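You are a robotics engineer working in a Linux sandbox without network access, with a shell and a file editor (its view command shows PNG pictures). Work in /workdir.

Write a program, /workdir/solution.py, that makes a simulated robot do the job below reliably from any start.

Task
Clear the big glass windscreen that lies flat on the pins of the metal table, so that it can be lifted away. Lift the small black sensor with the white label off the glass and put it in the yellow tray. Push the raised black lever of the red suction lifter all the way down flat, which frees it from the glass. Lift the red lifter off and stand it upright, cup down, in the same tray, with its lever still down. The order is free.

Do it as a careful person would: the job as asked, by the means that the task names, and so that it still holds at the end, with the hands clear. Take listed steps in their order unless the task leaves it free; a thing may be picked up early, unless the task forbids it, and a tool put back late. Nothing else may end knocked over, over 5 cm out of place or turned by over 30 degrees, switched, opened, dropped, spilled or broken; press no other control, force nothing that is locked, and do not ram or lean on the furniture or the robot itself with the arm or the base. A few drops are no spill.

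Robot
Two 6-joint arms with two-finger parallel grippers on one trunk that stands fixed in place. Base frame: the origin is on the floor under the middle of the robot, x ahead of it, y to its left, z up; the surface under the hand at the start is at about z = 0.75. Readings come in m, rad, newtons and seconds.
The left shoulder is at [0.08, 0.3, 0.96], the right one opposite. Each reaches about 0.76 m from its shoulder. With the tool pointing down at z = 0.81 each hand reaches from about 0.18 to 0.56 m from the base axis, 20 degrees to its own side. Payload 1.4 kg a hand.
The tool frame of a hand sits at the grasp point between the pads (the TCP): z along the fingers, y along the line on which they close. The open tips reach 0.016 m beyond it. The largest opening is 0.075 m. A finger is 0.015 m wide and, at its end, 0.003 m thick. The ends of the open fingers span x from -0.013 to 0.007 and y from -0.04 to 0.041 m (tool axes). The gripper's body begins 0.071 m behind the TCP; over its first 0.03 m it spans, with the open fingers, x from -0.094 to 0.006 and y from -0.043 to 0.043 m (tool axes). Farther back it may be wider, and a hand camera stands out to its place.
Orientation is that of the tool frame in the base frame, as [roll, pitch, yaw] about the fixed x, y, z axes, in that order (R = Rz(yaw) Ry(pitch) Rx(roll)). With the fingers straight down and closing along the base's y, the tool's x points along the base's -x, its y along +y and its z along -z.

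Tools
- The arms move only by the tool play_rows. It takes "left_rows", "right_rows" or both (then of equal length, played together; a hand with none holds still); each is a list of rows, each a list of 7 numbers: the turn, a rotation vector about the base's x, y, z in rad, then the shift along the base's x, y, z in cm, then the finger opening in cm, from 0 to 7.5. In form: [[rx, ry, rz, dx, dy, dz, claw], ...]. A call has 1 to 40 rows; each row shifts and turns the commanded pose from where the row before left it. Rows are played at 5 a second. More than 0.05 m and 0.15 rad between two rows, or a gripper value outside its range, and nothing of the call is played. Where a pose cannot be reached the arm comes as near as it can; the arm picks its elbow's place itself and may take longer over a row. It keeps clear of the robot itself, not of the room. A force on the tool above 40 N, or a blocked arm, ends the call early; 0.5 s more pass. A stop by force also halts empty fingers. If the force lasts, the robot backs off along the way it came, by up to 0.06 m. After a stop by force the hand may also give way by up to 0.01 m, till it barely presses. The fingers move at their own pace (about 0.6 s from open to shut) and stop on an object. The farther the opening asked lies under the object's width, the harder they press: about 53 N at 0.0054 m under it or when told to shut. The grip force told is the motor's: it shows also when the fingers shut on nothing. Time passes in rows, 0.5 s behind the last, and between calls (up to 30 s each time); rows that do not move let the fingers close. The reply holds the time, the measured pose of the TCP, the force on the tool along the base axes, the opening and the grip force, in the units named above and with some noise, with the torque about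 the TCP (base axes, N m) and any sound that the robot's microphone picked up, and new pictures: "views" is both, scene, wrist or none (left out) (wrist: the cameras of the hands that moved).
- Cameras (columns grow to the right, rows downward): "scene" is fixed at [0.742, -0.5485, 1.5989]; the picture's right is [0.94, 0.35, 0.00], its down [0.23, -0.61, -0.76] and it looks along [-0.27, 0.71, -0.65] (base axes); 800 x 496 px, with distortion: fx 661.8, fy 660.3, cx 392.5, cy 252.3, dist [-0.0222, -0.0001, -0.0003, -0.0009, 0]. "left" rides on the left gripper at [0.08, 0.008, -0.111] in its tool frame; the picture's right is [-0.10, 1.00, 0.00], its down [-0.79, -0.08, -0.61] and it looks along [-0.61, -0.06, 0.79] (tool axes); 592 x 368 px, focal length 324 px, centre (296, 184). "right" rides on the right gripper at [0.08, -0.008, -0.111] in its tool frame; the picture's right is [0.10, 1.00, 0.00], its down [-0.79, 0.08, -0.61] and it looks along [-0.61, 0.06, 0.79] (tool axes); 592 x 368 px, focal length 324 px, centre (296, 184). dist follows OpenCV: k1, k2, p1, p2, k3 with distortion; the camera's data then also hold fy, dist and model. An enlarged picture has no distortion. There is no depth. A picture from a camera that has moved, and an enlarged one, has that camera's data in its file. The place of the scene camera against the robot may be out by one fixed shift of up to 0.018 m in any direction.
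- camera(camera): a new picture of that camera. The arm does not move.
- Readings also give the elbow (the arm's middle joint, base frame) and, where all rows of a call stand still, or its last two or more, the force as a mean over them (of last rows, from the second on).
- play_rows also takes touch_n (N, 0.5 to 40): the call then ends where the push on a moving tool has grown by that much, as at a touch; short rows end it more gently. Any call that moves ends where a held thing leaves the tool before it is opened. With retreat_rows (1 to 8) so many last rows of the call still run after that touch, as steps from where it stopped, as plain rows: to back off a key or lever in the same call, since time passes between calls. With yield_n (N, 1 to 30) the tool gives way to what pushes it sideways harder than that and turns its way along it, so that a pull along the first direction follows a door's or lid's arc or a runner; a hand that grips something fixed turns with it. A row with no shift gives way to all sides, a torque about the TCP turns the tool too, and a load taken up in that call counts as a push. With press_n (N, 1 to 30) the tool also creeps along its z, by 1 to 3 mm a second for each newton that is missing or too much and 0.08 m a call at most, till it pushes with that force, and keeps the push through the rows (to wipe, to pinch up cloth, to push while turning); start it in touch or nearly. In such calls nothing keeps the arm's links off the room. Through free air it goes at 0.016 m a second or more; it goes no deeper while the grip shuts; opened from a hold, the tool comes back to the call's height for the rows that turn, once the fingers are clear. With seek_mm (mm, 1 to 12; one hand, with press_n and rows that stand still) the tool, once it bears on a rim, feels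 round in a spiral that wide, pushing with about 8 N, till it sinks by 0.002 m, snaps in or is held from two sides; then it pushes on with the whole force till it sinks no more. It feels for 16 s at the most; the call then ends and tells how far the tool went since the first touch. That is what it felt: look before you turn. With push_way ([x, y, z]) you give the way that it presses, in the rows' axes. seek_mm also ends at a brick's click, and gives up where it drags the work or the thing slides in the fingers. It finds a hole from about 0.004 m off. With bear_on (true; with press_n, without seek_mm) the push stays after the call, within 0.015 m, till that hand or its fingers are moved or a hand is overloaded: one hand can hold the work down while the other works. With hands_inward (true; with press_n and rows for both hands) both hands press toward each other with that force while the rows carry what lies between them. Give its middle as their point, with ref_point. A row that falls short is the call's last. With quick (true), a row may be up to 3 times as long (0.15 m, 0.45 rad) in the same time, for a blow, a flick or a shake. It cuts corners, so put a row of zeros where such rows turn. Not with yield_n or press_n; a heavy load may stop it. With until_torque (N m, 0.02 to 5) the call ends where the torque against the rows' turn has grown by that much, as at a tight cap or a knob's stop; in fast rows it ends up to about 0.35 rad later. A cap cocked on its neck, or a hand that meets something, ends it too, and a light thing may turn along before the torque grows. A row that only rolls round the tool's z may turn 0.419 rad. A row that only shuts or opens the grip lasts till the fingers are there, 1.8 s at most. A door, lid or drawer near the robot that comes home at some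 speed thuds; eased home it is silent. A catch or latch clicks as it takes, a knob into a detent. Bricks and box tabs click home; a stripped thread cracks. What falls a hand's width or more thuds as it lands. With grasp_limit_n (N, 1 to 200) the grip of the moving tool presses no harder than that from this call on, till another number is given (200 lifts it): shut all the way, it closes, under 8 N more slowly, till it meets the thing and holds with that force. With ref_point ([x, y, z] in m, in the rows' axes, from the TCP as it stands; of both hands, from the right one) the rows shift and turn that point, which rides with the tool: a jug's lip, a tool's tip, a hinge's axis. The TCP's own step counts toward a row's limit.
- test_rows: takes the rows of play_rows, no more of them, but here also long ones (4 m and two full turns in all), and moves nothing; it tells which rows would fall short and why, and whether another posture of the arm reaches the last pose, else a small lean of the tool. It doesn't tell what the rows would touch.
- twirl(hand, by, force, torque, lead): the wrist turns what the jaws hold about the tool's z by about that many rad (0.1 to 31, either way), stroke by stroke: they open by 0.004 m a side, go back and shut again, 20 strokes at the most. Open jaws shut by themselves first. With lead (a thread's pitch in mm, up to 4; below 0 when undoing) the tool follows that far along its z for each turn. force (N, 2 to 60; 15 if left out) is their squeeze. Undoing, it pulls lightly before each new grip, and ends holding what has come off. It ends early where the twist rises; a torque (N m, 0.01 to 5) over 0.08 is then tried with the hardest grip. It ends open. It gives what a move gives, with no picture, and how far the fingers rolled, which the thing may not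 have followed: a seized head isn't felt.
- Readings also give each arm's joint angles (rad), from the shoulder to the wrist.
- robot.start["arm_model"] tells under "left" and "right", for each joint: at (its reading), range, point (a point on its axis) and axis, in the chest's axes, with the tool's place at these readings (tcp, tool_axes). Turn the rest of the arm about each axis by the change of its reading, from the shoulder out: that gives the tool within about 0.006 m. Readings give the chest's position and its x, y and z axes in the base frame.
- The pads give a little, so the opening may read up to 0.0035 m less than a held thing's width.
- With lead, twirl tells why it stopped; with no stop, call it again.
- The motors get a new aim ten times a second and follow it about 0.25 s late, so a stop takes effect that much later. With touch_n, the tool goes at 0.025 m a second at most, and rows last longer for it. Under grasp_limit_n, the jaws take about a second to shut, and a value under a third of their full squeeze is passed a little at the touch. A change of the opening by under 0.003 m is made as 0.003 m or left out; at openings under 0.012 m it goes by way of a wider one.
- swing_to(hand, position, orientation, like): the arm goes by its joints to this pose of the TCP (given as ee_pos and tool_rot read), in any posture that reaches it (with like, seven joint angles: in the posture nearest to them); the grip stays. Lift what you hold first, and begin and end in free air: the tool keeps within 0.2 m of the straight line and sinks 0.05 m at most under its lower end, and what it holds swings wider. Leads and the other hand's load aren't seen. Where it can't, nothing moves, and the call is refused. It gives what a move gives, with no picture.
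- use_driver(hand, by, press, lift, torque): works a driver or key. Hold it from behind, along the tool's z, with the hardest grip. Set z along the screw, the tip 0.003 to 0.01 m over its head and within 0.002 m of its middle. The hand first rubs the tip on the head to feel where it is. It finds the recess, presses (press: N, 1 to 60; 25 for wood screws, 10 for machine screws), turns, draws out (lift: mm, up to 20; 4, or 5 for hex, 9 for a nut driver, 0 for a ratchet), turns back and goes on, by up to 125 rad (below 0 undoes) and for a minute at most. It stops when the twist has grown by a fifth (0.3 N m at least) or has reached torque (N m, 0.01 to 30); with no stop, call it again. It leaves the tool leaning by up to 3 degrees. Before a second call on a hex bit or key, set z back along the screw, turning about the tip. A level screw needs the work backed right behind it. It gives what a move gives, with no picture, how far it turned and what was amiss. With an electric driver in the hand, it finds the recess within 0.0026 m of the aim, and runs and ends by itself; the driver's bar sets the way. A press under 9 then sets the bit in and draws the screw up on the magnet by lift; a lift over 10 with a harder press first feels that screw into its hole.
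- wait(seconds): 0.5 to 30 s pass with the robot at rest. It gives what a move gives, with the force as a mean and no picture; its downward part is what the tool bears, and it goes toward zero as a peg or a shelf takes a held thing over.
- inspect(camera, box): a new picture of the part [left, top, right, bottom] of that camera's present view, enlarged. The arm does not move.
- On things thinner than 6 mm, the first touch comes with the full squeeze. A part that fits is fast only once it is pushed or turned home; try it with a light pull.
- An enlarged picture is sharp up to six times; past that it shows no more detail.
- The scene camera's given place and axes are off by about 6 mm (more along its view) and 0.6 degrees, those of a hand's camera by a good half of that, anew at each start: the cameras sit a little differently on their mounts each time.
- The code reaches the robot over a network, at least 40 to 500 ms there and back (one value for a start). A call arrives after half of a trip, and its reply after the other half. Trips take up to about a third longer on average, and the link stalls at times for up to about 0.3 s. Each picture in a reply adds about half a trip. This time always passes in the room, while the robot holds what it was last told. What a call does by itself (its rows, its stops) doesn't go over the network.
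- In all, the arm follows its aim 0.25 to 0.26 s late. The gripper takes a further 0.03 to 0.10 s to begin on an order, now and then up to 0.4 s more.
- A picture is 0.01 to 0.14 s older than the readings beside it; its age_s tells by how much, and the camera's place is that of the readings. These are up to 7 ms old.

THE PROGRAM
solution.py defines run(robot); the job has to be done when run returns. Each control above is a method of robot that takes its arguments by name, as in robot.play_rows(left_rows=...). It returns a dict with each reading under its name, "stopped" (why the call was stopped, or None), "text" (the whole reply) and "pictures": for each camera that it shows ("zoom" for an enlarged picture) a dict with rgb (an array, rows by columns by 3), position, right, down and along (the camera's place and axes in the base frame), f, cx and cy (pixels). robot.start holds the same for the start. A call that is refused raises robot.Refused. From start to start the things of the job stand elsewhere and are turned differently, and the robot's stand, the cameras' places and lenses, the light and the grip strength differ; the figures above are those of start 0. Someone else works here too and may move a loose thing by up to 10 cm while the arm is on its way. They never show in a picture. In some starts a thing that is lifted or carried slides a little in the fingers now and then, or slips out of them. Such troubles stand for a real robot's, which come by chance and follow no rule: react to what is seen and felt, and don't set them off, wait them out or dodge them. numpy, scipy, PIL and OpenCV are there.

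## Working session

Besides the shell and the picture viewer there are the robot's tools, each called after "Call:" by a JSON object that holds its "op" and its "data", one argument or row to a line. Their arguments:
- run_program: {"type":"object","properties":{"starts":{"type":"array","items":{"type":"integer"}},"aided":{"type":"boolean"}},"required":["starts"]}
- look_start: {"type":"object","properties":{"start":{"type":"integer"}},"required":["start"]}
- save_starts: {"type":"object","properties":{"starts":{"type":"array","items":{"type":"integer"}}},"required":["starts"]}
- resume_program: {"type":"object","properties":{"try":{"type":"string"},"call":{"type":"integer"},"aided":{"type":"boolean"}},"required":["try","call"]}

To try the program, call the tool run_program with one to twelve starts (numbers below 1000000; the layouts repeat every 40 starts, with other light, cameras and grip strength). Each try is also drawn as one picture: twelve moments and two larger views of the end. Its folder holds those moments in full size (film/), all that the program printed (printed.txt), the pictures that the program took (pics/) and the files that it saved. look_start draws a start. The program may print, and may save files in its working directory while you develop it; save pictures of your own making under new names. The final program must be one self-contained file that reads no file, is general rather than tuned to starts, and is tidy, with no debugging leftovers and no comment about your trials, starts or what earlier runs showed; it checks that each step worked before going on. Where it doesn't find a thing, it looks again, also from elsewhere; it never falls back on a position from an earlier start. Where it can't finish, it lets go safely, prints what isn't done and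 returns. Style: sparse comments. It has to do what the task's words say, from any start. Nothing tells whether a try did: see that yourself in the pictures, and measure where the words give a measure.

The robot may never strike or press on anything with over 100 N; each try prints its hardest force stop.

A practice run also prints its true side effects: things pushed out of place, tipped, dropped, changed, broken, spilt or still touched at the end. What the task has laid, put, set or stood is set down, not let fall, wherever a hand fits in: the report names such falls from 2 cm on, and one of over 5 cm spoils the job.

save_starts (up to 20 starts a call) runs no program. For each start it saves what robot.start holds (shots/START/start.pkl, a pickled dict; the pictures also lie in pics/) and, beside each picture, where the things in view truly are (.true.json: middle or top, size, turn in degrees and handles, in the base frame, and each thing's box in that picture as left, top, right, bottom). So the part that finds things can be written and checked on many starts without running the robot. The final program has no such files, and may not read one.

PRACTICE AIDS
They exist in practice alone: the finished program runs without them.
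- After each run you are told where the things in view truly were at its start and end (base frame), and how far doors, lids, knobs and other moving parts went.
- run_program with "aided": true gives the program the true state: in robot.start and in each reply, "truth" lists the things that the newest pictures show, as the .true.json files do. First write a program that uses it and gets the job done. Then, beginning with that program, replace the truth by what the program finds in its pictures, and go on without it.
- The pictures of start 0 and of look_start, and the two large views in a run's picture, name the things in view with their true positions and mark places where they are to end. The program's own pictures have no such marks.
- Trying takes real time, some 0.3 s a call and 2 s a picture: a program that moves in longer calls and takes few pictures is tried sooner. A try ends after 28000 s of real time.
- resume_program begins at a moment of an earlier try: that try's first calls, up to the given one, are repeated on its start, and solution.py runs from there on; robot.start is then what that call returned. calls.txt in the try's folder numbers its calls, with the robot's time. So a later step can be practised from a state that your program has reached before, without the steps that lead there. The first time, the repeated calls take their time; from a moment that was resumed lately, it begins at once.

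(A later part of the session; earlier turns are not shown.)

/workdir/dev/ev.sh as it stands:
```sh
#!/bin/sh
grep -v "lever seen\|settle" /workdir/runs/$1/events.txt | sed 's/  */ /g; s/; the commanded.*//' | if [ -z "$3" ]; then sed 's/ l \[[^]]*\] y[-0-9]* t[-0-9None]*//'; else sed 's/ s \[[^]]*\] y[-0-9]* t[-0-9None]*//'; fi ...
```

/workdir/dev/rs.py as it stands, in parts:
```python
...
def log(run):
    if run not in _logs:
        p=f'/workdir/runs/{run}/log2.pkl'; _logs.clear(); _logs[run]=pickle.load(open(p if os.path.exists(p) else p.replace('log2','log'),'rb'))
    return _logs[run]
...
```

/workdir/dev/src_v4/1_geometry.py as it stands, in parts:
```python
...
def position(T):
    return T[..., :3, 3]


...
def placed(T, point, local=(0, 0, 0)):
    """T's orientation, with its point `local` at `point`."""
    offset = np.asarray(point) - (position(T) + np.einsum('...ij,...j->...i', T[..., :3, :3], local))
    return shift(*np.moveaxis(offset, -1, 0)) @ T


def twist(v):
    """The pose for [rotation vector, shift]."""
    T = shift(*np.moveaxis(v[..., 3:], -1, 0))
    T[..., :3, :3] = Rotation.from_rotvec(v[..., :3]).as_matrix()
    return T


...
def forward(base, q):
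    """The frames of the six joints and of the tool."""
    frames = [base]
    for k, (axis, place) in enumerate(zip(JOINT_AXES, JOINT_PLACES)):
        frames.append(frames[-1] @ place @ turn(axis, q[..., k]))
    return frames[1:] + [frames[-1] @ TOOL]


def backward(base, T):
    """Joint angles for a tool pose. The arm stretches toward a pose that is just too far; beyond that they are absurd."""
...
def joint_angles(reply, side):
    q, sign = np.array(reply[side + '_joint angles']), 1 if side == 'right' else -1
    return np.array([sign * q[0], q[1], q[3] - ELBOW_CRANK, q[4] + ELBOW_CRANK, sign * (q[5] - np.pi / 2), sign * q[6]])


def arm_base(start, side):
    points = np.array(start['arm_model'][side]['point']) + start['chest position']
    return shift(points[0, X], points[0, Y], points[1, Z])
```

Call:
{"op": "run_program", "data": {
  "starts": [0,34,38,36,27,40],
  "aided": true
}}

```text
start 0: the program ran to its end; ended at 660 s after 92 calls; force stops 32, the hardest at 40 N; side effects: windscreen is still touched; picture: runs/034_start0/film.png
truly, at the start (base frame, m): rain sensor middle [0.784, -0.043, 0.98], turned 12.0 degrees; kit tray top [0.369, 0.077, 0.754], turned -63.0 degrees; red lifter lever middle [0.704, 0.106, 1.014], turned to 51.9 degrees (shut 0.0, open 52.0); suction lifter middle [0.72, 0.106, 1.005], turned -90.0 degrees; near stop roller middle [0.594, -0.19, 0.901], turned to 0.0 degrees (shut 0.0, open 360.0); kit tray middle [0.369, 0.077, 0.767], turned -63.0 degrees; far stop roller middle [0.594, -0.56, 0.901], turned to 0.0 degrees (shut 0.0, open 360.0)
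truly, at the end (base frame, m): rain sensor middle [0.784, -0.041, 0.979], turned 13.0 degrees; kit tray top [0.362, 0.084, 0.754], turned -62.0 degrees; red lifter lever middle [0.707, 0.113, 1.013], turned to 51.9 degrees (shut 0.0, open 52.0); suction lifter middle [0.723, 0.112, 1.004], turned -88.0 degrees; near stop roller middle [0.594, -0.19, 0.901], turned to 0.0 degrees (shut 0.0, open 360.0); kit tray middle [0.362, 0.084, 0.767], turned -62.0 degrees; glass feeler middle [0.84, 0.42, 0.88], slid to 0.0108 (shut 0.0, open 0.025)
truly, parts that move: red lifter lever turns from 0 (shut) to 52 (open) degrees: 51.9 at the start, 51.9 to 51.9 on the way, 51.9 at the end; near stop roller turns from 0 (shut) to 360 (open) degrees: 0 at the start, 0 to 0 on the way, 0 at the end; far stop roller turns from 0 (shut) to 360 (open) degrees: 0 at the start, 0 to 0 on the way, 0 at the end; glass feeler slides from 0 (shut) to 25 (open) mm: 10.8 at the start, 10.8 to 10.8 on the way, 10.8 at the end
 one).
Setback: the right arm was stopped (stopped in row 1 (right hand): the force on the tool passed its limit at 40 N (the readings are from after the stop); the commanded pose is now the measured one).
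Setback: the right arm was stopped (stopped in row 1 (right hand): the force on the tool passed its limit at 40 N (the readings are from after the stop); the commanded pose is now the measured one).
Setback: the right arm was stopped (stopped in row 1 (right hand): the force on the tool passed its limit at 40 N (the readings are from after the stop); the commanded pose is now the measured one).
Setback: the right arm was stopped (stopped in row 1 (right hand): the force on the tool passed its limit at 40 N (the readings are from after the stop); the commanded pose is now the measured one).
Setback: the right arm was stopped (stopped in row 1 (right hand): the force on the tool passed its limit at 40 N (the readings are from after the stop); the commanded pose is now the measured one).
Setback: the right arm was stopped (stopped in row 1 (right hand): the force on the tool passed its limit at 40 N (the readings are from after the stop); the commanded pose is now the measured one).
Setback: the right arm was stopped (stopped in row 1 (right hand): the arm was blocked (forearm on something outside); the commanded pose is now the measured one).
Setback: the right arm was stopped (stopped in row 1 (right hand): the force on the tool passed its limit at 40 N (the readings are from after the stop); the commanded pose is now the measured one).
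Setback: the right arm was stopped (stopped in row 1 (right hand): the force on the tool passed its limit at 40 N (the readings are from after the stop); the commanded pose is now the measured one).
Setback: the right arm was stopped (stopped in row 1 (right hand): the force on the tool passed its limit at 40 N (the readings are from after the stop); the commanded pose is now the measured one).
Setback: the right arm was stopped (stopped in row 1 (right hand): the force on the tool passed its limit at 40 N (the readings are from after the stop); the commanded pose is now the measured one).
Setback: the right arm was stopped (stopped in row 1 (right hand): the force on the tool passed its limit at 40 N (the readings are from after the stop); the commanded pose is now the measured one).
Not done: the sensor does not stand in the tray; the lifter does not stand in the tray and its lever is not down
calls 92 time 660.2 cpu 62

start 34: the program ran to its end; ended at 453 s after 165 calls; force stops 0; side effects: none; picture: runs/034_start34/film.png
truly, at the start (base frame, m): rain sensor middle [0.774, 0.028, 0.978], turned 74.0 degrees; kit tray top [0.366, 0.103, 0.754], turned -9.0 degrees; red lifter lever middle [0.654, 0.156, 1.014], turned to 51.9 degrees (shut 0.0, open 52.0); suction lifter middle [0.67, 0.156, 1.005], turned -90.0 degrees; near stop roller middle [0.544, -0.14, 0.901], turned to 0.0 degrees (shut 0.0, open 360.0); kit tray middle [0.366, 0.103, 0.767], turned -9.0 degrees; far stop roller middle [0.544, -0.51, 0.901], turned to 0.0 degrees (shut 0.0, open 360.0); glass feeler middle [0.79, 0.47, 0.88], slid to 0.0108 (shut 0.0, open 0.025)
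truly, at the end (base frame, m): rain sensor middle [0.442, 0.123, 0.765], turned 15.0 degrees; kit tray top [0.375, 0.102, 0.754], turned -10.0 degrees; red lifter lever middle [0.325, 0.097, 0.791], turned to -0.0 degrees (shut 0.0, open 52.0); suction lifter middle [0.352, 0.101, 0.802], turned -82.0 degrees
truly, parts that move: red lifter lever turns from 0 (shut) to 52 (open) degrees: 51.9 at the start, -0 to 51.9 on the way, -0 at the end; near stop roller turns from 0 (shut) to 360 (open) degrees: 0 at the start, 0 to 0 on the way, 0 at the end; far stop roller turns from 0 (shut) to 360 (open) degrees: 0 at the start, 0 to 0 on the way, 0 at the end; glass feeler slides from 0 (shut) to 25 (open) mm: 10.8 at the start, 10.8 to 10.8 on the way, 10.8 at the end
Done.
calls 165 time 452.0 cpu 67

start 38: the program ran to its end; ended at 341 s after 154 calls; force stops 0; side effects: none; picture: runs/034_start38/film.png
truly, at the start (base frame, m): rain sensor middle [0.708, -0.107, 0.983], turned -104.0 degrees; kit tray top [0.305, -0.118, 0.754], turned -5.0 degrees; red lifter lever middle [0.604, 0.106, 1.014], turned to 51.9 degrees (shut 0.0, open 52.0); suction lifter middle [0.62, 0.106, 1.005], turned -90.0 degrees; near stop roller middle [0.494, -0.19, 0.901], turned to 0.0 degrees (shut 0.0, open 360.0); kit tray middle [0.305, -0.118, 0.767], turned -5.0 degrees; far stop roller middle [0.494, -0.56, 0.901], turned to 0.0 degrees (shut 0.0, open 360.0)
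truly, at the end (base frame, m): rain sensor middle [0.241, -0.139, 0.765], turned 19.0 degrees; kit tray top [0.306, -0.119, 0.754], turned -5.0 degrees; red lifter lever middle [0.308, -0.123, 0.791], turned to -0.0 degrees (shut 0.0, open 52.0); suction lifter middle [0.335, -0.121, 0.802], turned -87.0 degrees; far stop roller middle [0.494, -0.56, 0.901], turned to 0.0 degrees (shut 0.0, open 360.0)
truly, parts that move: red lifter lever turns from 0 (shut) to 52 (open) degrees: 51.9 at the start, 0 to 51.9 on the way, -0 at the end; near stop roller turns from 0 (shut) to 360 (open) degrees: 0 at the start, 0 to 0 on the way, 0 at the end; far stop roller turns from 0 (shut) to 360 (open) degrees: 0 at the start, 0 to 0 on the way, 0 at the end
Done.
calls 154 time 340.5 cpu 44

start 36: the program ran to its end; ended at 742 s after 308 calls; force stops 0; side effects: none; picture: runs/034_start36/film.png
truly, at the start (base frame, m): rain sensor middle [0.613, -0.157, 0.983], turned -59.0 degrees; kit tray top [0.3, 0.102, 0.754], turned 78.0 degrees; red lifter lever middle [0.554, 0.056, 1.014], turned to 51.9 degrees (shut 0.0, open 52.0); suction lifter middle [0.57, 0.056, 1.005], turned -90.0 degrees; near stop roller middle [0.444, -0.24, 0.901], turned to 0.0 degrees (shut 0.0, open 360.0); kit tray middle [0.3, 0.102, 0.767], turned 78.0 degrees; glass feeler middle [0.69, 0.37, 0.88], slid to 0.0108 (shut 0.0, open 0.025)
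truly, at the end (base frame, m): rain sensor middle [0.285, 0.174, 0.765], turned 91.0 degrees; kit tray top [0.296, 0.103, 0.754], turned 79.0 degrees; red lifter lever middle [0.268, 0.063, 0.791], turned to -0.0 degrees (shut 0.0, open 52.0); suction lifter middle [0.289, 0.08, 0.802], turned -51.0 degrees; near stop roller middle [0.444, -0.24, 0.901], turned to 0.0 degrees (shut 0.0, open 360.0)
truly, parts that move: red lifter lever turns from 0 (shut) to 52 (open) degrees: 51.9 at the start, 0 to 51.9 on the way, -0 at the end; near stop roller turns from 0 (shut) to 360 (open) degrees: 0 at the start, 0 to 0 on the way, 0 at the end; glass feeler slides from 0 (shut) to 25 (open) mm: 10.8 at the start, 10.8 to 10.8 on the way, 10.8 at the end; far stop roller turns from 0 (shut) to 360 (open) degrees: 0 at the start, 0 to 0 on the way, 0 at the end
Setback: the lever is not down.
Setback: the lever is not down.
Setback: the lifter slipped out of the fingers.
Setback: the left arm was stopped (stopped in row 1 (left hand): the held thing left the tool; the commanded pose is now the measured one).
Setback: the lever is not down.
Done.
calls 308 time 741.2 cpu 79

start 27: the program ran to its end; ended at 382 s after 156 calls; force stops 0; side effects: none; picture: runs/034_start27/film.png
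truly, at the start (base frame, m): rain sensor middle [0.767, 0.001, 0.98], turned -5.0 degrees; kit tray top [0.355, 0.179, 0.754], turned -115.0 degrees; red lifter lever middle [0.654, 0.156, 1.014], turned to 51.9 degrees (shut 0.0, open 52.0); suction lifter middle [0.67, 0.156, 1.005], turned -90.0 degrees; kit tray middle [0.355, 0.179, 0.767], turned -115.0 degrees; near stop roller middle [0.544, -0.14, 0.901], turned to 0.0 degrees (shut 0.0, open 360.0); far stop roller middle [0.544, -0.51, 0.901], turned to 0.0 degrees (shut 0.0, open 360.0); glass feeler middle [0.79, 0.47, 0.88], slid to 0.0108 (shut 0.0, open 0.025)
truly, at the end (base frame, m): rain sensor middle [0.305, 0.135, 0.765], turned 61.0 degrees; kit tray top [0.356, 0.179, 0.754], turned -115.0 degrees; red lifter lever middle [0.355, 0.194, 0.791], turned to -0.0 degrees (shut 0.0, open 52.0); suction lifter middle [0.38, 0.203, 0.802], turned -71.0 degrees; far stop roller middle [0.544, -0.51, 0.901], turned to 0.0 degrees (shut 0.0, open 360.0)
truly, parts that move: red lifter lever turns from 0 (shut) to 52 (open) degrees: 51.9 at the start, -0 to 51.9 on the way, -0 at the end; near stop roller turns from 0 (shut) to 360 (open) degrees: 0 at the start, 0 to 0 on the way, 0 at the end; far stop roller turns from 0 (shut) to 360 (open) degrees: 0 at the start, 0 to 0 on the way, 0 at the end; glass feeler slides from 0 (shut) to 25 (open) mm: 10.8 at the start, 10.8 to 10.8 on the way, 10.8 at the end
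Done.
calls 156 time 381.3 cpu 54

start 40: the program ran to its end; ended at 1500 s after 1052 calls; force stops 0; side effects: none; picture: runs/034_start40/film.png
truly, at the start (base frame, m): rain sensor middle [0.784, -0.043, 0.98], turned 12.0 degrees; kit tray top [0.369, 0.077, 0.754], turned -63.0 degrees; red lifter lever middle [0.704, 0.106, 1.014], turned to 51.9 degrees (shut 0.0, open 52.0); suction lifter middle [0.72, 0.106, 1.005], turned -90.0 degrees; near stop roller middle [0.594, -0.19, 0.901], turned to 0.0 degrees (shut 0.0, open 360.0); kit tray middle [0.369, 0.077, 0.767], turned -63.0 degrees; far stop roller middle [0.594, -0.56, 0.901], turned to 0.0 degrees (shut 0.0, open 360.0)
truly, at the end (base frame, m): rain sensor middle [0.372, 0.021, 0.765], turned 119.0 degrees; kit tray top [0.369, 0.077, 0.754], turned -63.0 degrees; red lifter lever middle [0.401, -0.143, 0.787], turned to -0.0 degrees (shut 0.0, open 52.0); suction lifter middle [0.414, -0.166, 0.798], turned -150.0 degrees; far stop roller middle [0.594, -0.56, 0.901], turned to 0.0 degrees (shut 0.0, open 360.0)
truly, parts that move: red lifter lever turns from 0 (shut) to 52 (open) degrees: 51.9 at the start, -0 to 51.9 on the way, -0 at the end; near stop roller turns from 0 (shut) to 360 (open) degrees: 0 at the start, 0 to 0 on the way, 0 at the end; far stop roller turns from 0 (shut) to 360 (open) degrees: 0 at the start, 0 to 0 on the way, 0 at the end; glass feeler slides from 0 (shut) to 25 (open) mm: 10.8 at the start, 10.8 to 10.8 on the way, 10.8 at the end
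Not done: the lifter does not stand in the tray; the sensor leaves no room for the lifter
calls 1052 time 1499.7 cpu 108
```

```bash
cd /workdir && dev/ev.sh 034_start0 10-36 | grep -v "sight \(tray\|lifter\)\|LOOK" | cut -c1-170 | head -40; OMP_NUM_THREADS=1 python3 - <<'E'
exec(open('dev/rs.py').read())
run='034_start0'; L=log(run)
for e in L[15:36]:
    if e['name']=='camera': continue
    r=e['reply']; a=e['arms']['right']
    print(e['n'],e['name'],r['right_force'],r['right_ee_pos'],'q',joint_angles(r,'right').round(2),'goal',a['goal'][1:4].round(2),(r['stopped'] or '')[11:60])
E
```

```text
 10 50.6 travel right miss [ 2 1 -8] lean 59 q [ 0.36 0.58 0.66 0.93 0.17 -1.7 ] s [784 -43 980] y12 t4
 11 50.6 sight sensor hand ok 0.99/1.0 d [ 4.2 -1.4 1.8] range 0.39 err [ 6 1 -1 0]
 11 50.6 APPROACH cost 11.3 lean 82
 12 53.8 grip 0.04 0.0401 s [784 -43 980] y12 t4
 13 59.4 travel right miss [-1 -1 8] lean 86 q [ 0.32 1.22 0.29 0.2 -0.26 -1.56] s [784 -43 980] y12 t4
 14 59.4 sight sensor hand ok -0.60/1.0 1.02/1.0 -0.08/1.0 -0.08/1.0 d [-3.8 -0.1 4.2] range 0.18 err [ 6 3 -1 0]
 15 63.7 slide [-1 0 -5] [ 770 -56 1036] s [784 -43 980] y12 t4 51.9
 19 69.4 DRAG_SENSOR
 20 71.6 slide [1 2 3] [ 773 -54 1020] s [784 -43 980] y12 t4 51.9
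 21 73.4 slide [0 2 2] [ 772 -53 1019] s [785 -43 980] y12 t4 51.9
 22 77.2 slide [ 0 1 -2] [ 763 -58 1015] s [784 -43 980] y12 t4 51.9
 23 78.7 slide [0 3 3] [ 763 -56 1020] s [785 -43 979] y12 t4 51.9
 24 80.5 slide [ 1 2 -3] [ 762 -57 1038] s [785 -43 979] y12 t4 51.9
 25 83.1 travel right miss [ 2 0 -7] lean 83 q [ 0.32 1.06 0.39 0.3 -0.41 -1.69] s [785 -43 979] y12 t4
 26 83.1 sight sensor hand ok 1.08/1.0 d [ 1.7 -8.6 4.1] range 0.20 err [5 1 0 0]
 26 83.1 SETBACK in drag_sensor the sensor did not follow the finger
 26 83.1 SETBACK in fetch_sensor the sensor did not follow the finger
 26 83.1 FETCH_SENSOR
 27 88.5 travel right miss [-2 1 1] lean 87 q [ 0.33 1.07 0.49 0.11 -0.42 -1.76] s [785 -43 979] y12 t4
 28 88.5 sight sensor hand ok 1.08/1.0 d [-0.1 2.8 2.7] range 0.19 err [3 3 0 0]
 28 88.5 APPROACH cost 11.7 lean 82
 29 92.3 travel right miss [ 0 -1 3] lean 85 q [ 0.33 1.24 0.25 0.23 -0.25 -1.55] s [785 -43 979] y12 t4
 30 92.3 sight sensor hand ok 1.01/1.0 d [-1.7 -1.9 0. ] range 0.17 err [3 4 0 0]
 31 94.0 slide [ 1 0 -6] [ 768 -56 1035] s [785 -43 979] y12 t4 51.9
 33 97.0 DRAG_SENSOR
 34 99.1 slide [1 0 1] [ 769 -56 1018] s [785 -43 979] y12 t4 51.9
 35 100.7 slide [ 2 0 -3] [ 769 -56 1013] s [788 -41 979] y13 t4 51.9
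 36 104.7 slide [ 1 0 -2] [ 758 -59 1015] s [784 -42 981] y13 t6 51.9
15 play_rows [3.8, 0.5, 1.0] [0.7863, -0.0565, 1.0246] q [ 0.32  1.27  0.21  0.25 -0.25 -1.55] goal [1.28 0.17 0.26] 
16 play_rows [4.1, 0.0, 1.2] [0.7868, -0.0545, 1.0378] q [ 0.33  1.28  0.15  0.26 -0.26 -1.55] goal [1.28 0.17 0.26] 
17 play_rows [3.7, 1.0, -0.1] [0.7862, -0.0578, 1.034] q [ 0.32  1.26  0.18  0.27 -0.26 -1.55] goal [1.28 0.17 0.26] 
18 play_rows [4.6, 1.5, -0.7] [0.7896, -0.0574, 1.0258] q [ 0.32  1.33  0.08  0.3  -0.26 -1.55] goal [1.28 0.17 0.26] 
19 play_rows [-1.2, -1.9, -1.6] [0.7848, -0.0549, 1.0439] q [ 0.33  1.24  0.24  0.19 -0.26 -1.55] goal [1.28 0.17 0.26] 
20 play_rows [2.6, 0.9, -0.1] [0.7888, -0.0533, 1.0071] q [ 0.33  1.33  0.13  0.28 -0.26 -1.57] goal [1.31 0.15 0.3 ] 
21 play_rows [0.8, -0.6, 1.7] [0.7879, -0.0527, 1.0062] q [ 0.33  1.31  0.17  0.26 -0.25 -1.57] goal [1.31 0.15 0.3 ] 
22 play_rows [4.0, 1.8, 1.9] [0.7786, -0.0572, 1.0033] q [ 0.33  1.19  0.42  0.14 -0.25 -1.57] goal [1.19 0.41 0.18] 
23 play_rows [6.8, 1.8, -0.4] [0.7797, -0.0566, 1.0073] q [ 0.33  1.19  0.41  0.14 -0.25 -1.57] goal [1.19 0.41 0.18] 
24 play_rows [4.5, 1.6, -1.4] [0.7791, -0.0569, 1.0259] q [ 0.33  1.17  0.42  0.11 -0.26 -1.55] goal [1.16 0.41 0.14] 
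25 play_rows [1.3, 0.4, -1.4] [0.7557, -0.0412, 1.0763] q [ 0.32  1.06  0.39  0.3  -0.41 -1.69] goal [1.04 0.41 0.3 ] 
27 play_rows [0.0, -0.7, 1.7] [0.7577, -0.0299, 1.0687] q [ 0.33  1.08  0.49  0.11 -0.42 -1.76] goal [1.08 0.48 0.12] 
29 play_rows [-0.5, 0.9, 1.4] [0.784, -0.0552, 1.0289] q [ 0.33  1.24  0.25  0.23 -0.25 -1.55] goal [1.24 0.26 0.22] 
31 play_rows [5.0, 1.8, 0.0] [0.7867, -0.0557, 1.022] q [ 0.33  1.28  0.17  0.27 -0.25 -1.55] goal [1.26 0.22 0.24] 
32 play_rows [-7.8, -2.5, 0.4] [0.7852, -0.0561, 1.0345] q [ 0.32  1.25  0.23  0.23 -0.26 -1.55] goal [1.26 0.22 0.24] 
33 play_rows [-0.7, -0.6, 0.6] [0.7864, -0.0562, 1.029] q [ 0.32  1.28  0.17  0.27 -0.25 -1.55] goal [1.26 0.22 0.24] 
34 play_rows [3.5, 1.9, 1.2] [0.7879, -0.0554, 1.006] q [ 0.32  1.31  0.16  0.29 -0.25 -1.56] goal [1.29 0.2  0.28] 
35 play_rows [3.9, 2.5, 4.7] [0.7879, -0.0551, 0.9998] q [ 0.32  1.33  0.14  0.31 -0.25 -1.56] goal [1.29 0.2  0.28] 
```

```bash
cd /workdir && dev/ev.sh 034_start0 37-62 | grep -v "sight \(tray\|lifter\)\|LOOK\|SETBACK in \(fetch\|appr\)" | cut -c1-150 | head -40; OMP_NUM_THREADS=1 python3 - <<'E'
exec(open('dev/rs.py').read())
run='034_start0'; L=log(run)
for e in L[38:60]:
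    if e['name']=='camera': continue
    r=e['reply']; a=e['arms']['right']
    print(e['n'],e['name'],r['right_force'],r['right_ee_pos'],'q',joint_angles(r,'right').round(2),'goal',a['goal'][1:4].round(2),'aim',a['aim'][1:4].round(2),(r['stopped'] or '')[11:60])
print(L[0]['arm_model']['right']['range'])
E
```

```text
 37 106.2 slide [2 0 0] [ 759 -59 1017] s [783 -43 979] y13 t4 51.9
 38 108.0 slide [ 1 0 -10] [ 758 -60 1031] s [783 -43 980] y13 t4 51.9
 39 110.6 travel right miss [ 1 1 -9] lean 90 q [ 0.38 1.1 0.51 0.01 -0.13 -1.78] s [783 -43 980] y13 t4
 40 110.6 sight sensor hand ok 1.06/1.0 d [ 1.7 -3.4 7.3] range 0.20 err [ 1 5 -1 0]
 40 110.6 FETCH_SENSOR
 41 115.9 travel right miss [ 1 3 -8] lean 90 q [ 0.39 1.1 0.51 0.01 -0.13 -1.78] s [783 -43 980] y13 t4
 42 115.9 sight sensor hand ok 1.06/1.0 d [0.2 0.4 0.9] range 0.20 err [ 1 6 -1 0]
 42 115.9 APPROACH cost 11.4 lean 82
 43 120.1 travel right miss [-1 1 4] lean 86 q [ 0.33 1.21 0.31 0.19 -0.25 -1.55] s [783 -43 980] y13 t4
 44 120.1 sight sensor hand ok 1.02/1.0 d [ 0.1 -1.8 0. ] range 0.17 err [ 1 6 -1 0]
 45 121.8 slide [0 1 3] [ 763 -52 1044] s [783 -43 980] y13 t4 51.9
 48 126.1 DRAG_SENSOR
 49 128.4 slide [ 1 -2 -3] [ 765 -55 1014] s [783 -43 980] y13 t4 51.9
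 50 130.4 STOP stopped in row 5 (right hand): the arm was blocked (hand on something outside)
 51 131.2 SETBACK in drag_sensor the right arm was stopped (stopped in row 5 (right hand): the arm was blocked (hand on something outside)
 51 131.2 FETCH_SENSOR
 52 142.9 STOP stopped in row 33 (right hand): the force on the tool passed its limit at 40 N (the readings are from after the stop)
 53 143.7 SETBACK in look the right arm was stopped (stopped in row 33 (right hand): the force on the tool passed its limit at 40 N (the readings are 
 53 143.7 FETCH_SENSOR
 54 181.7 STOP stopped in row 1 (right hand): the arm was blocked (forearm on something outside)
 55 182.7 STOP stopped (right hand): the force on the tool passed its limit at 40 N (the readings are from after the stop)
 55 182.7 SETBACK in look the right arm was stopped (stopped in row 1 (right hand): the arm was blocked (forearm on something outside)
 55 182.7 FETCH_SENSOR
 56 235.5 STOP stopped in row 1 (right hand): the arm was blocked (forearm on something outside)
 57 237.5 STOP stopped (right hand): the arm was blocked (forearm on something outside)
 57 237.5 SETBACK in look the right arm was stopped (stopped in row 1 (right hand): the arm was blocked (forearm on something outside)
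 57 237.5 PUSH_LEVER
 58 244.8 STOP stopped in row 1 (right hand): the arm was blocked (forearm on something outside)
 59 246.7 STOP stopped (right hand): the force on the tool passed its limit at 40 N (the readings are from after the stop)
 59 246.7 SETBACK in look the right arm was stopped (stopped in row 1 (right hand): the arm was blocked (forearm on something outside)
 59 246.7 SETBACK in push_lever the right arm was stopped (stopped in row 1 (right hand): the arm was blocked (forearm on something outside)
 59 246.7 PUSH_LEVER
 60 252.5 STOP stopped in row 1 (right hand): the arm was blocked (forearm on something outside)
 61 253.6 STOP stopped (right hand): the force on the tool passed its limit at 40 N (the readings are from after the stop)
 61 253.6 SETBACK in look the right arm was stopped (stopped in row 1 (right hand): the arm was blocked (forearm on something outside)
 61 253.6 SETBACK in push_lever the right arm was stopped (stopped in row 1 (right hand): the arm was blocked (forearm on something outside)
 61 253.6 PUSH_LEVER
 62 260.0 STOP stopped in row 1 (right hand): the arm was blocked (forearm on something outside)
38 play_rows [2.6, 0.5, -2.3] [0.776, -0.0606, 1.0174] q [ 0.32  1.14  0.47  0.12 -0.26 -1.55] goal [1.13 0.48 0.11] aim [1.14 0.48 0.13] 
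39 play_rows [4.1, 0.9, -0.6] [0.7651, -0.0379, 1.0642] q [ 0.38  1.1   0.51  0.01 -0.13 -1.78] goal [1.09 0.52 0.  ] aim [1.11 0.49 0.1 ] 
41 play_rows [3.9, 1.3, -1.5] [0.7649, -0.0376, 1.0651] q [ 0.39  1.1   0.51  0.01 -0.13 -1.78] goal [1.09 0.52 0.  ] aim [ 1.08  0.52 -0.  ] 
43 play_rows [-2.9, -0.1, 1.2] [0.7813, -0.0531, 1.0311] q [ 0.33  1.21  0.31  0.19 -0.25 -1.55] goal [1.22 0.3  0.2 ] aim [ 1.08  0.52 -0.  ] 
45 play_rows [5.7, 2.9, 1.2] [0.7843, -0.0533, 1.0297] q [ 0.33  1.25  0.23  0.23 -0.25 -1.55] goal [1.24 0.26 0.22] aim [1.23 0.3  0.21] 
46 play_rows [-6.3, -1.4, -1.2] [0.7822, -0.0554, 1.0173] q [ 0.33  1.22  0.33  0.19 -0.26 -1.55] goal [1.24 0.26 0.22] aim [1.25 0.26 0.22] 
47 play_rows [5.0, 1.8, 1.3] [0.7849, -0.052, 1.0262] q [ 0.33  1.26  0.21  0.24 -0.25 -1.55] goal [1.24 0.26 0.22] aim [1.22 0.28 0.21] 
48 play_rows [-11.8, -3.8, -1.2] [0.7845, -0.0557, 1.0254] q [ 0.33  1.24  0.26  0.22 -0.26 -1.55] goal [1.24 0.26 0.22] aim [1.25 0.25 0.23] 
49 play_rows [-12.5, -3.3, -0.8] [0.7849, -0.055, 0.9991] q [ 0.33  1.28  0.23  0.28 -0.25 -1.57] goal [1.27 0.25 0.26] aim [1.22 0.27 0.21] 
50 play_rows [7.5, 2.7, 0.0] [0.7872, -0.0536, 1.0055] q [ 0.33  1.3   0.19  0.26 -0.25 -1.57] goal [1.27 0.25 0.26] aim [1.27 0.25 0.26] row 5 (right hand): the arm was blocked (hand on 
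51 swing_to [3.7, 1.6, 0.2] [0.7879, -0.0533, 1.0063] q [ 0.33  1.3   0.19  0.25 -0.26 -1.57] goal [1.3  0.19 0.26] aim [1.3  0.19 0.26] 
52 play_rows [7.7, 3.3, 9.0] [0.7564, -0.0834, 1.189] q [ 0.35  1.18 -0.07  0.23  0.18 -0.22] goal [ 1.17  0.42 -0.02] aim [1.3  0.19 0.26] row 33 (right hand): the force on the tool passed
53 swing_to [-3.7, -0.8, 1.9] [0.7605, -0.0834, 1.174] q [ 0.35  1.15  0.01  0.2   0.18 -0.22] goal [ 1.18 -0.07  0.23] aim [ 1.18 -0.07  0.23] 
54 play_rows [-158.0, -100.6, 85.3] [0.6346, 0.0669, 0.9624] q [ 0.58  1.81  0.19 -1.11 -0.16 -2.08] goal [1.03 0.44 0.49] aim [ 1.18 -0.07  0.23] row 1 (right hand): the arm was blocked (forearm 
55 swing_to [-130.7, -82.9, 72.1] [0.6347, 0.0649, 0.9656] q [ 0.58  1.81  0.18 -1.12 -0.16 -2.08] goal [ 1.81  0.19 -1.11] aim [ 1.81  0.19 -1.11] ght hand): the force on the tool passed its limit
56 play_rows [-106.0, -66.5, 58.8] [0.6323, 0.0636, 0.9834] q [ 0.58  1.79  0.17 -1.13 -0.16 -2.08] goal [1.13 0.45 0.01] aim [ 1.81  0.19 -1.11] row 1 (right hand): the arm was blocked (forearm 
57 swing_to [-112.6, -68.4, 66.0] [0.6357, 0.0645, 0.9663] q [ 0.58  1.82  0.16 -1.11 -0.16 -2.08] goal [ 1.79  0.17 -1.13] aim [ 1.79  0.17 -1.13] ght hand): the arm was blocked (forearm on someth
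58 play_rows [-145.0, -89.6, 77.5] [0.6352, 0.065, 0.9646] q [ 0.58  1.81  0.18 -1.11 -0.16 -2.08] goal [-0.5   1.9   0.45] aim [ 1.79  0.17 -1.13] row 1 (right hand): the arm was blocked (forearm 
59 swing_to [-105.6, -66.7, 58.8] [0.6347, 0.0645, 0.9721] q [ 0.58  1.81  0.17 -1.11 -0.16 -2.08] goal [ 1.81  0.18 -1.11] aim [ 1.81  0.18 -1.11] ght hand): the force on the tool passed its limit
[[-2.58309, 3.01942], [-1.53589, 2.05949], [0.0, 0.0], [0.03491, 3.05433], [-1.53589, 1.53589], [0.03491, 3.10669], [-2.05949, 2.05949]]
```

```bash
cd /workdir && OMP_NUM_THREADS=1 python3 - <<'E'
exec(open('dev/rs.py').read())
run='034_start0'; L=log(run)
for n in (52,54):
    e=L[n]; a=e['arms']['right']; base=arm_base(L[0],'right'); T=forward(base,a['aim'])[-1]; qs=[]
    for r in e['args']['right_rows']:
        p=position(T)+np.array(r[3:6])/100; T=placed(twist(np.r_[r[:3],0,0,0])@T,p); qs.append(backward(base,T))
    print(n,np.array(qs)[:,2].round(2)); print(np.array(qs)[::5].round(2)); print(e['reply']['text'][:400])
E
N=12 OMP_NUM_THREADS=1 python3 dev/d1.py 034_start40 034_start34 034_start27 034_start38; grep -n "SETBACK\|FETCH\|PLACE\|PUSH\|spot\|APPROACH" runs/034_start40/events.txt | cut -d: -f2 | cut -c1-110 | sed -n 14,60p
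```

```text
52 [0.18 0.17 0.17 0.16 0.16 0.16 0.16 0.16 0.16 0.16 0.16 0.16 0.16 0.16 0.16 0.16 0.17 0.18 0.18 0.19 0.19 0.2  0.2  0.21 0.21 0.22 0.22 0.23 0.24 0.24 0.25 0.25 0.26]
[[ 0.33  1.27  0.18  0.25 -0.24 -1.55]
 [ 0.36  1.06  0.16  0.21 -0.18 -1.46]
 [ 0.38  0.93  0.16  0.17 -0.11 -1.29]
 [ 0.39  0.98  0.16  0.17 -0.05 -1.  ]
 [ 0.39  1.    0.19  0.15  0.01 -0.71]
 [ 0.39  1.02  0.22  0.13  0.06 -0.43]
 [ 0.39  1.04  0.25  0.11  0.12 -0.14]]
time_s: 142.9
left_ee_pos: [0.2831, 0.5818, 1.1267]
left_tool_rot: [-3.135, 1.295, -2.231]
left_force: [0.1, 0.0, 1.1]
left_ft_torque: [-0.03, 0.01, -0.01]
left_gripper_width: 0.0749
left_grasp_force: 0.2
left_joint angles: [-0.899, -0.508, 0.0, 2.145, 0.209, 1.576, 0.003]
left_elbow: [-0.0068, 0.215, 1.191]
right_ee_pos: [0.7564, -0.0834, 1.189]
right_tool_rot: [-0.627, 1.283, -0.476]
right_force
54 [0.16 0.16 0.16 0.16 0.16 0.16 0.16 0.16 0.16 0.16 0.16 0.16 0.16 0.16 0.17 0.18 0.2  0.21 0.23 0.24 0.25 0.27 0.28 0.3  0.31 0.32 0.34 0.35 0.37 0.38 0.39 0.41 0.42 0.44 0.45 0.45 0.45]
[[ 0.36  1.08  0.16  0.15  0.18 -0.19]
 [ 0.36  1.08  0.16  0.24  0.21  0.23]
 [ 0.36  1.09  0.16  0.31  0.23  0.5 ]
 [ 0.35  1.09  0.18  0.37  0.25  0.77]
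 [ 0.35  1.07  0.25  0.4   0.27  1.04]
 [ 0.35  1.05  0.32  0.44  0.28  1.31]
 [ 0.35  1.03  0.39  0.47  0.3   1.59]
 [ 0.35  1.02  0.45  0.5   0.32  1.79]]
time_s: 181.7
left_ee_pos: [0.2839, 0.5808, 1.1267]
left_tool_rot: [-3.134, 1.295, -2.232]
left_force: [0.0, 0.6, 0.6]
left_ft_torque: [-0.02, -0.01, -0.05]
left_gripper_width: 0.0749
left_grasp_force: 0.0
left_joint angles: [-0.895, -0.508, 0.0, 2.145, 0.209, 1.578, 0.003]
left_elbow: [-0.008, 0.215, 1.1912]
right_ee_pos: [0.6346, 0.0669, 0.9624]
right_tool_rot: [-0.789, -0.484, -1.215]
right_for
034_start40
  19 r lean 82 roll  -87 out  -2 side   1 tipz 22 low 13 moved   4/ 13 Fz [0.2, -1.0, 2.5, 1.6] elbow 0.09
  32 r lean 82 roll  -87 out  -0 side   2 tipz 21 low 13 moved   5/ 12 Fz [-1.3, 0.4, 2.7, 2.2] elbow 0.23
  47 r lean 82 roll  -87 out   4 side   2 tipz 21 low 13 moved  13/ 20 Fz [0.3, 1.6, 4.0, 2.6] elbow 0.23
  59 r lean 80 roll  -87 out   9 side   4 tipz 21 low 16 moved  37/ 41 Fz [0.1, 1.2, 3.9, 3.6] elbow 0.39
  73 r lean 71 roll   88 out  38 side   3 tipz -3 low  7 moved  37/ 39 Fz [-0.1, 1.7, 5.3, 4.4] elbow 0.28
034_start34
  17 r lean 81 roll   88 out  -2 side   0 tipz 24 low 17 moved   7/ 11 Fz [-0.9, 1.4, 6.1, 2.8] elbow 0.38
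  30 r lean 81 roll   89 out   3 side   1 tipz 25 low 18 moved  24/ 29 Fz [1.4, -0.8, 5.0, 3.0] elbow 0.38
  43 r lean 78 roll  -87 out   1 side   2 tipz 23 low 22 moved  50/ 53 Fz [-0.4, 0.6, 6.0, 3.1] elbow 0.63
034_start27
  20 r lean 77 roll  -87 out   3 side  -4 tipz 22 low 22 moved  13/ 18 Fz [-1.2, 0.6, 4.9, 3.9] elbow 0.52
  32 r lean 75 roll  -87 out   5 side   1 tipz 22 low 25 moved  65/ 67 Fz [-0.8, -0.7, 4.5, 3.5] elbow 0.61
034_start38
  16 r lean 60 roll   88 out  42 side  -7 tipz -2 low 28 moved  53/ 54 Fz [-1.2, -0.7, 6.0, 4.5] elbow 0.63
 97 269.6 APPROACH cost 1.5 lean 38
101 281.4   spot [ 68 -25  16] yaw 180 tilt 32 tray err [-1 15  1  0]
108 296.0 PUSH_LEVER
117 337.4 APPROACH cost 0.0 lean 54
127 359.1 FETCH_LIFTER
129 362.0 APPROACH cost inf lean 65
148 386.8 PLACE_LIFTER
148 386.8 APPROACH cost 0.2 lean 63
169 405.8   spot [ 307 -108    0] yaw 3 tilt 0 tray err [-2  5  1  0]
192 432.3 FETCH_LIFTER
194 438.4 APPROACH cost inf lean 40
215 464.1 PLACE_LIFTER
215 464.1 APPROACH cost 0.2 lean 40
228 477.0   spot [271 -90   0] yaw 3 tilt 0 tray err [-2  5  1  0]
248 500.0 FETCH_LIFTER
250 505.2 APPROACH cost inf lean 30
272 532.8 PLACE_LIFTER
272 532.8 APPROACH cost 0.3 lean 31
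281 541.8   spot [236 -71   0] yaw 3 tilt 0 tray err [-3  5  1  0]
301 564.6 FETCH_LIFTER
303 567.5 APPROACH cost inf lean 30
324 592.5 PLACE_LIFTER
324 592.5 APPROACH cost 0.3 lean 30
332 600.5   spot [236 -71   0] yaw 3 tilt 0 tray err [-3  5  1  0]
352 623.8 FETCH_LIFTER
354 627.3 APPROACH cost inf lean 30
371 647.9 PLACE_LIFTER
371 647.9 APPROACH cost 0.3 lean 31
387 663.8   spot [236 -71   0] yaw 3 tilt 0 tray err [-2  6  1  0]
416 696.3 FETCH_LIFTER
418 701.5 APPROACH cost inf lean 30
444 734.0 PLACE_LIFTER
444 734.0 APPROACH cost 0.3 lean 30
461 751.0   spot [236 -71   0] yaw 3 tilt 0 tray err [-2  6  1  0]
481 774.0 FETCH_LIFTER
483 778.0 APPROACH cost inf lean 30
506 808.0 PLACE_LIFTER
506 808.0 APPROACH cost 0.3 lean 30
519 821.2   spot [236 -72   0] yaw 3 tilt 0 tray err [-2  6  1  0]
539 844.0 FETCH_LIFTER
541 847.7 APPROACH cost inf lean 30
564 876.3 PLACE_LIFTER
564 876.3 APPROACH cost 0.3 lean 30
572 884.3   spot [236 -72   0] yaw 3 tilt 0 tray err [-2  6  1  0]
601 916.8 FETCH_LIFTER
603 920.0 APPROACH cost inf lean 30
623 943.5 PLACE_LIFTER
```

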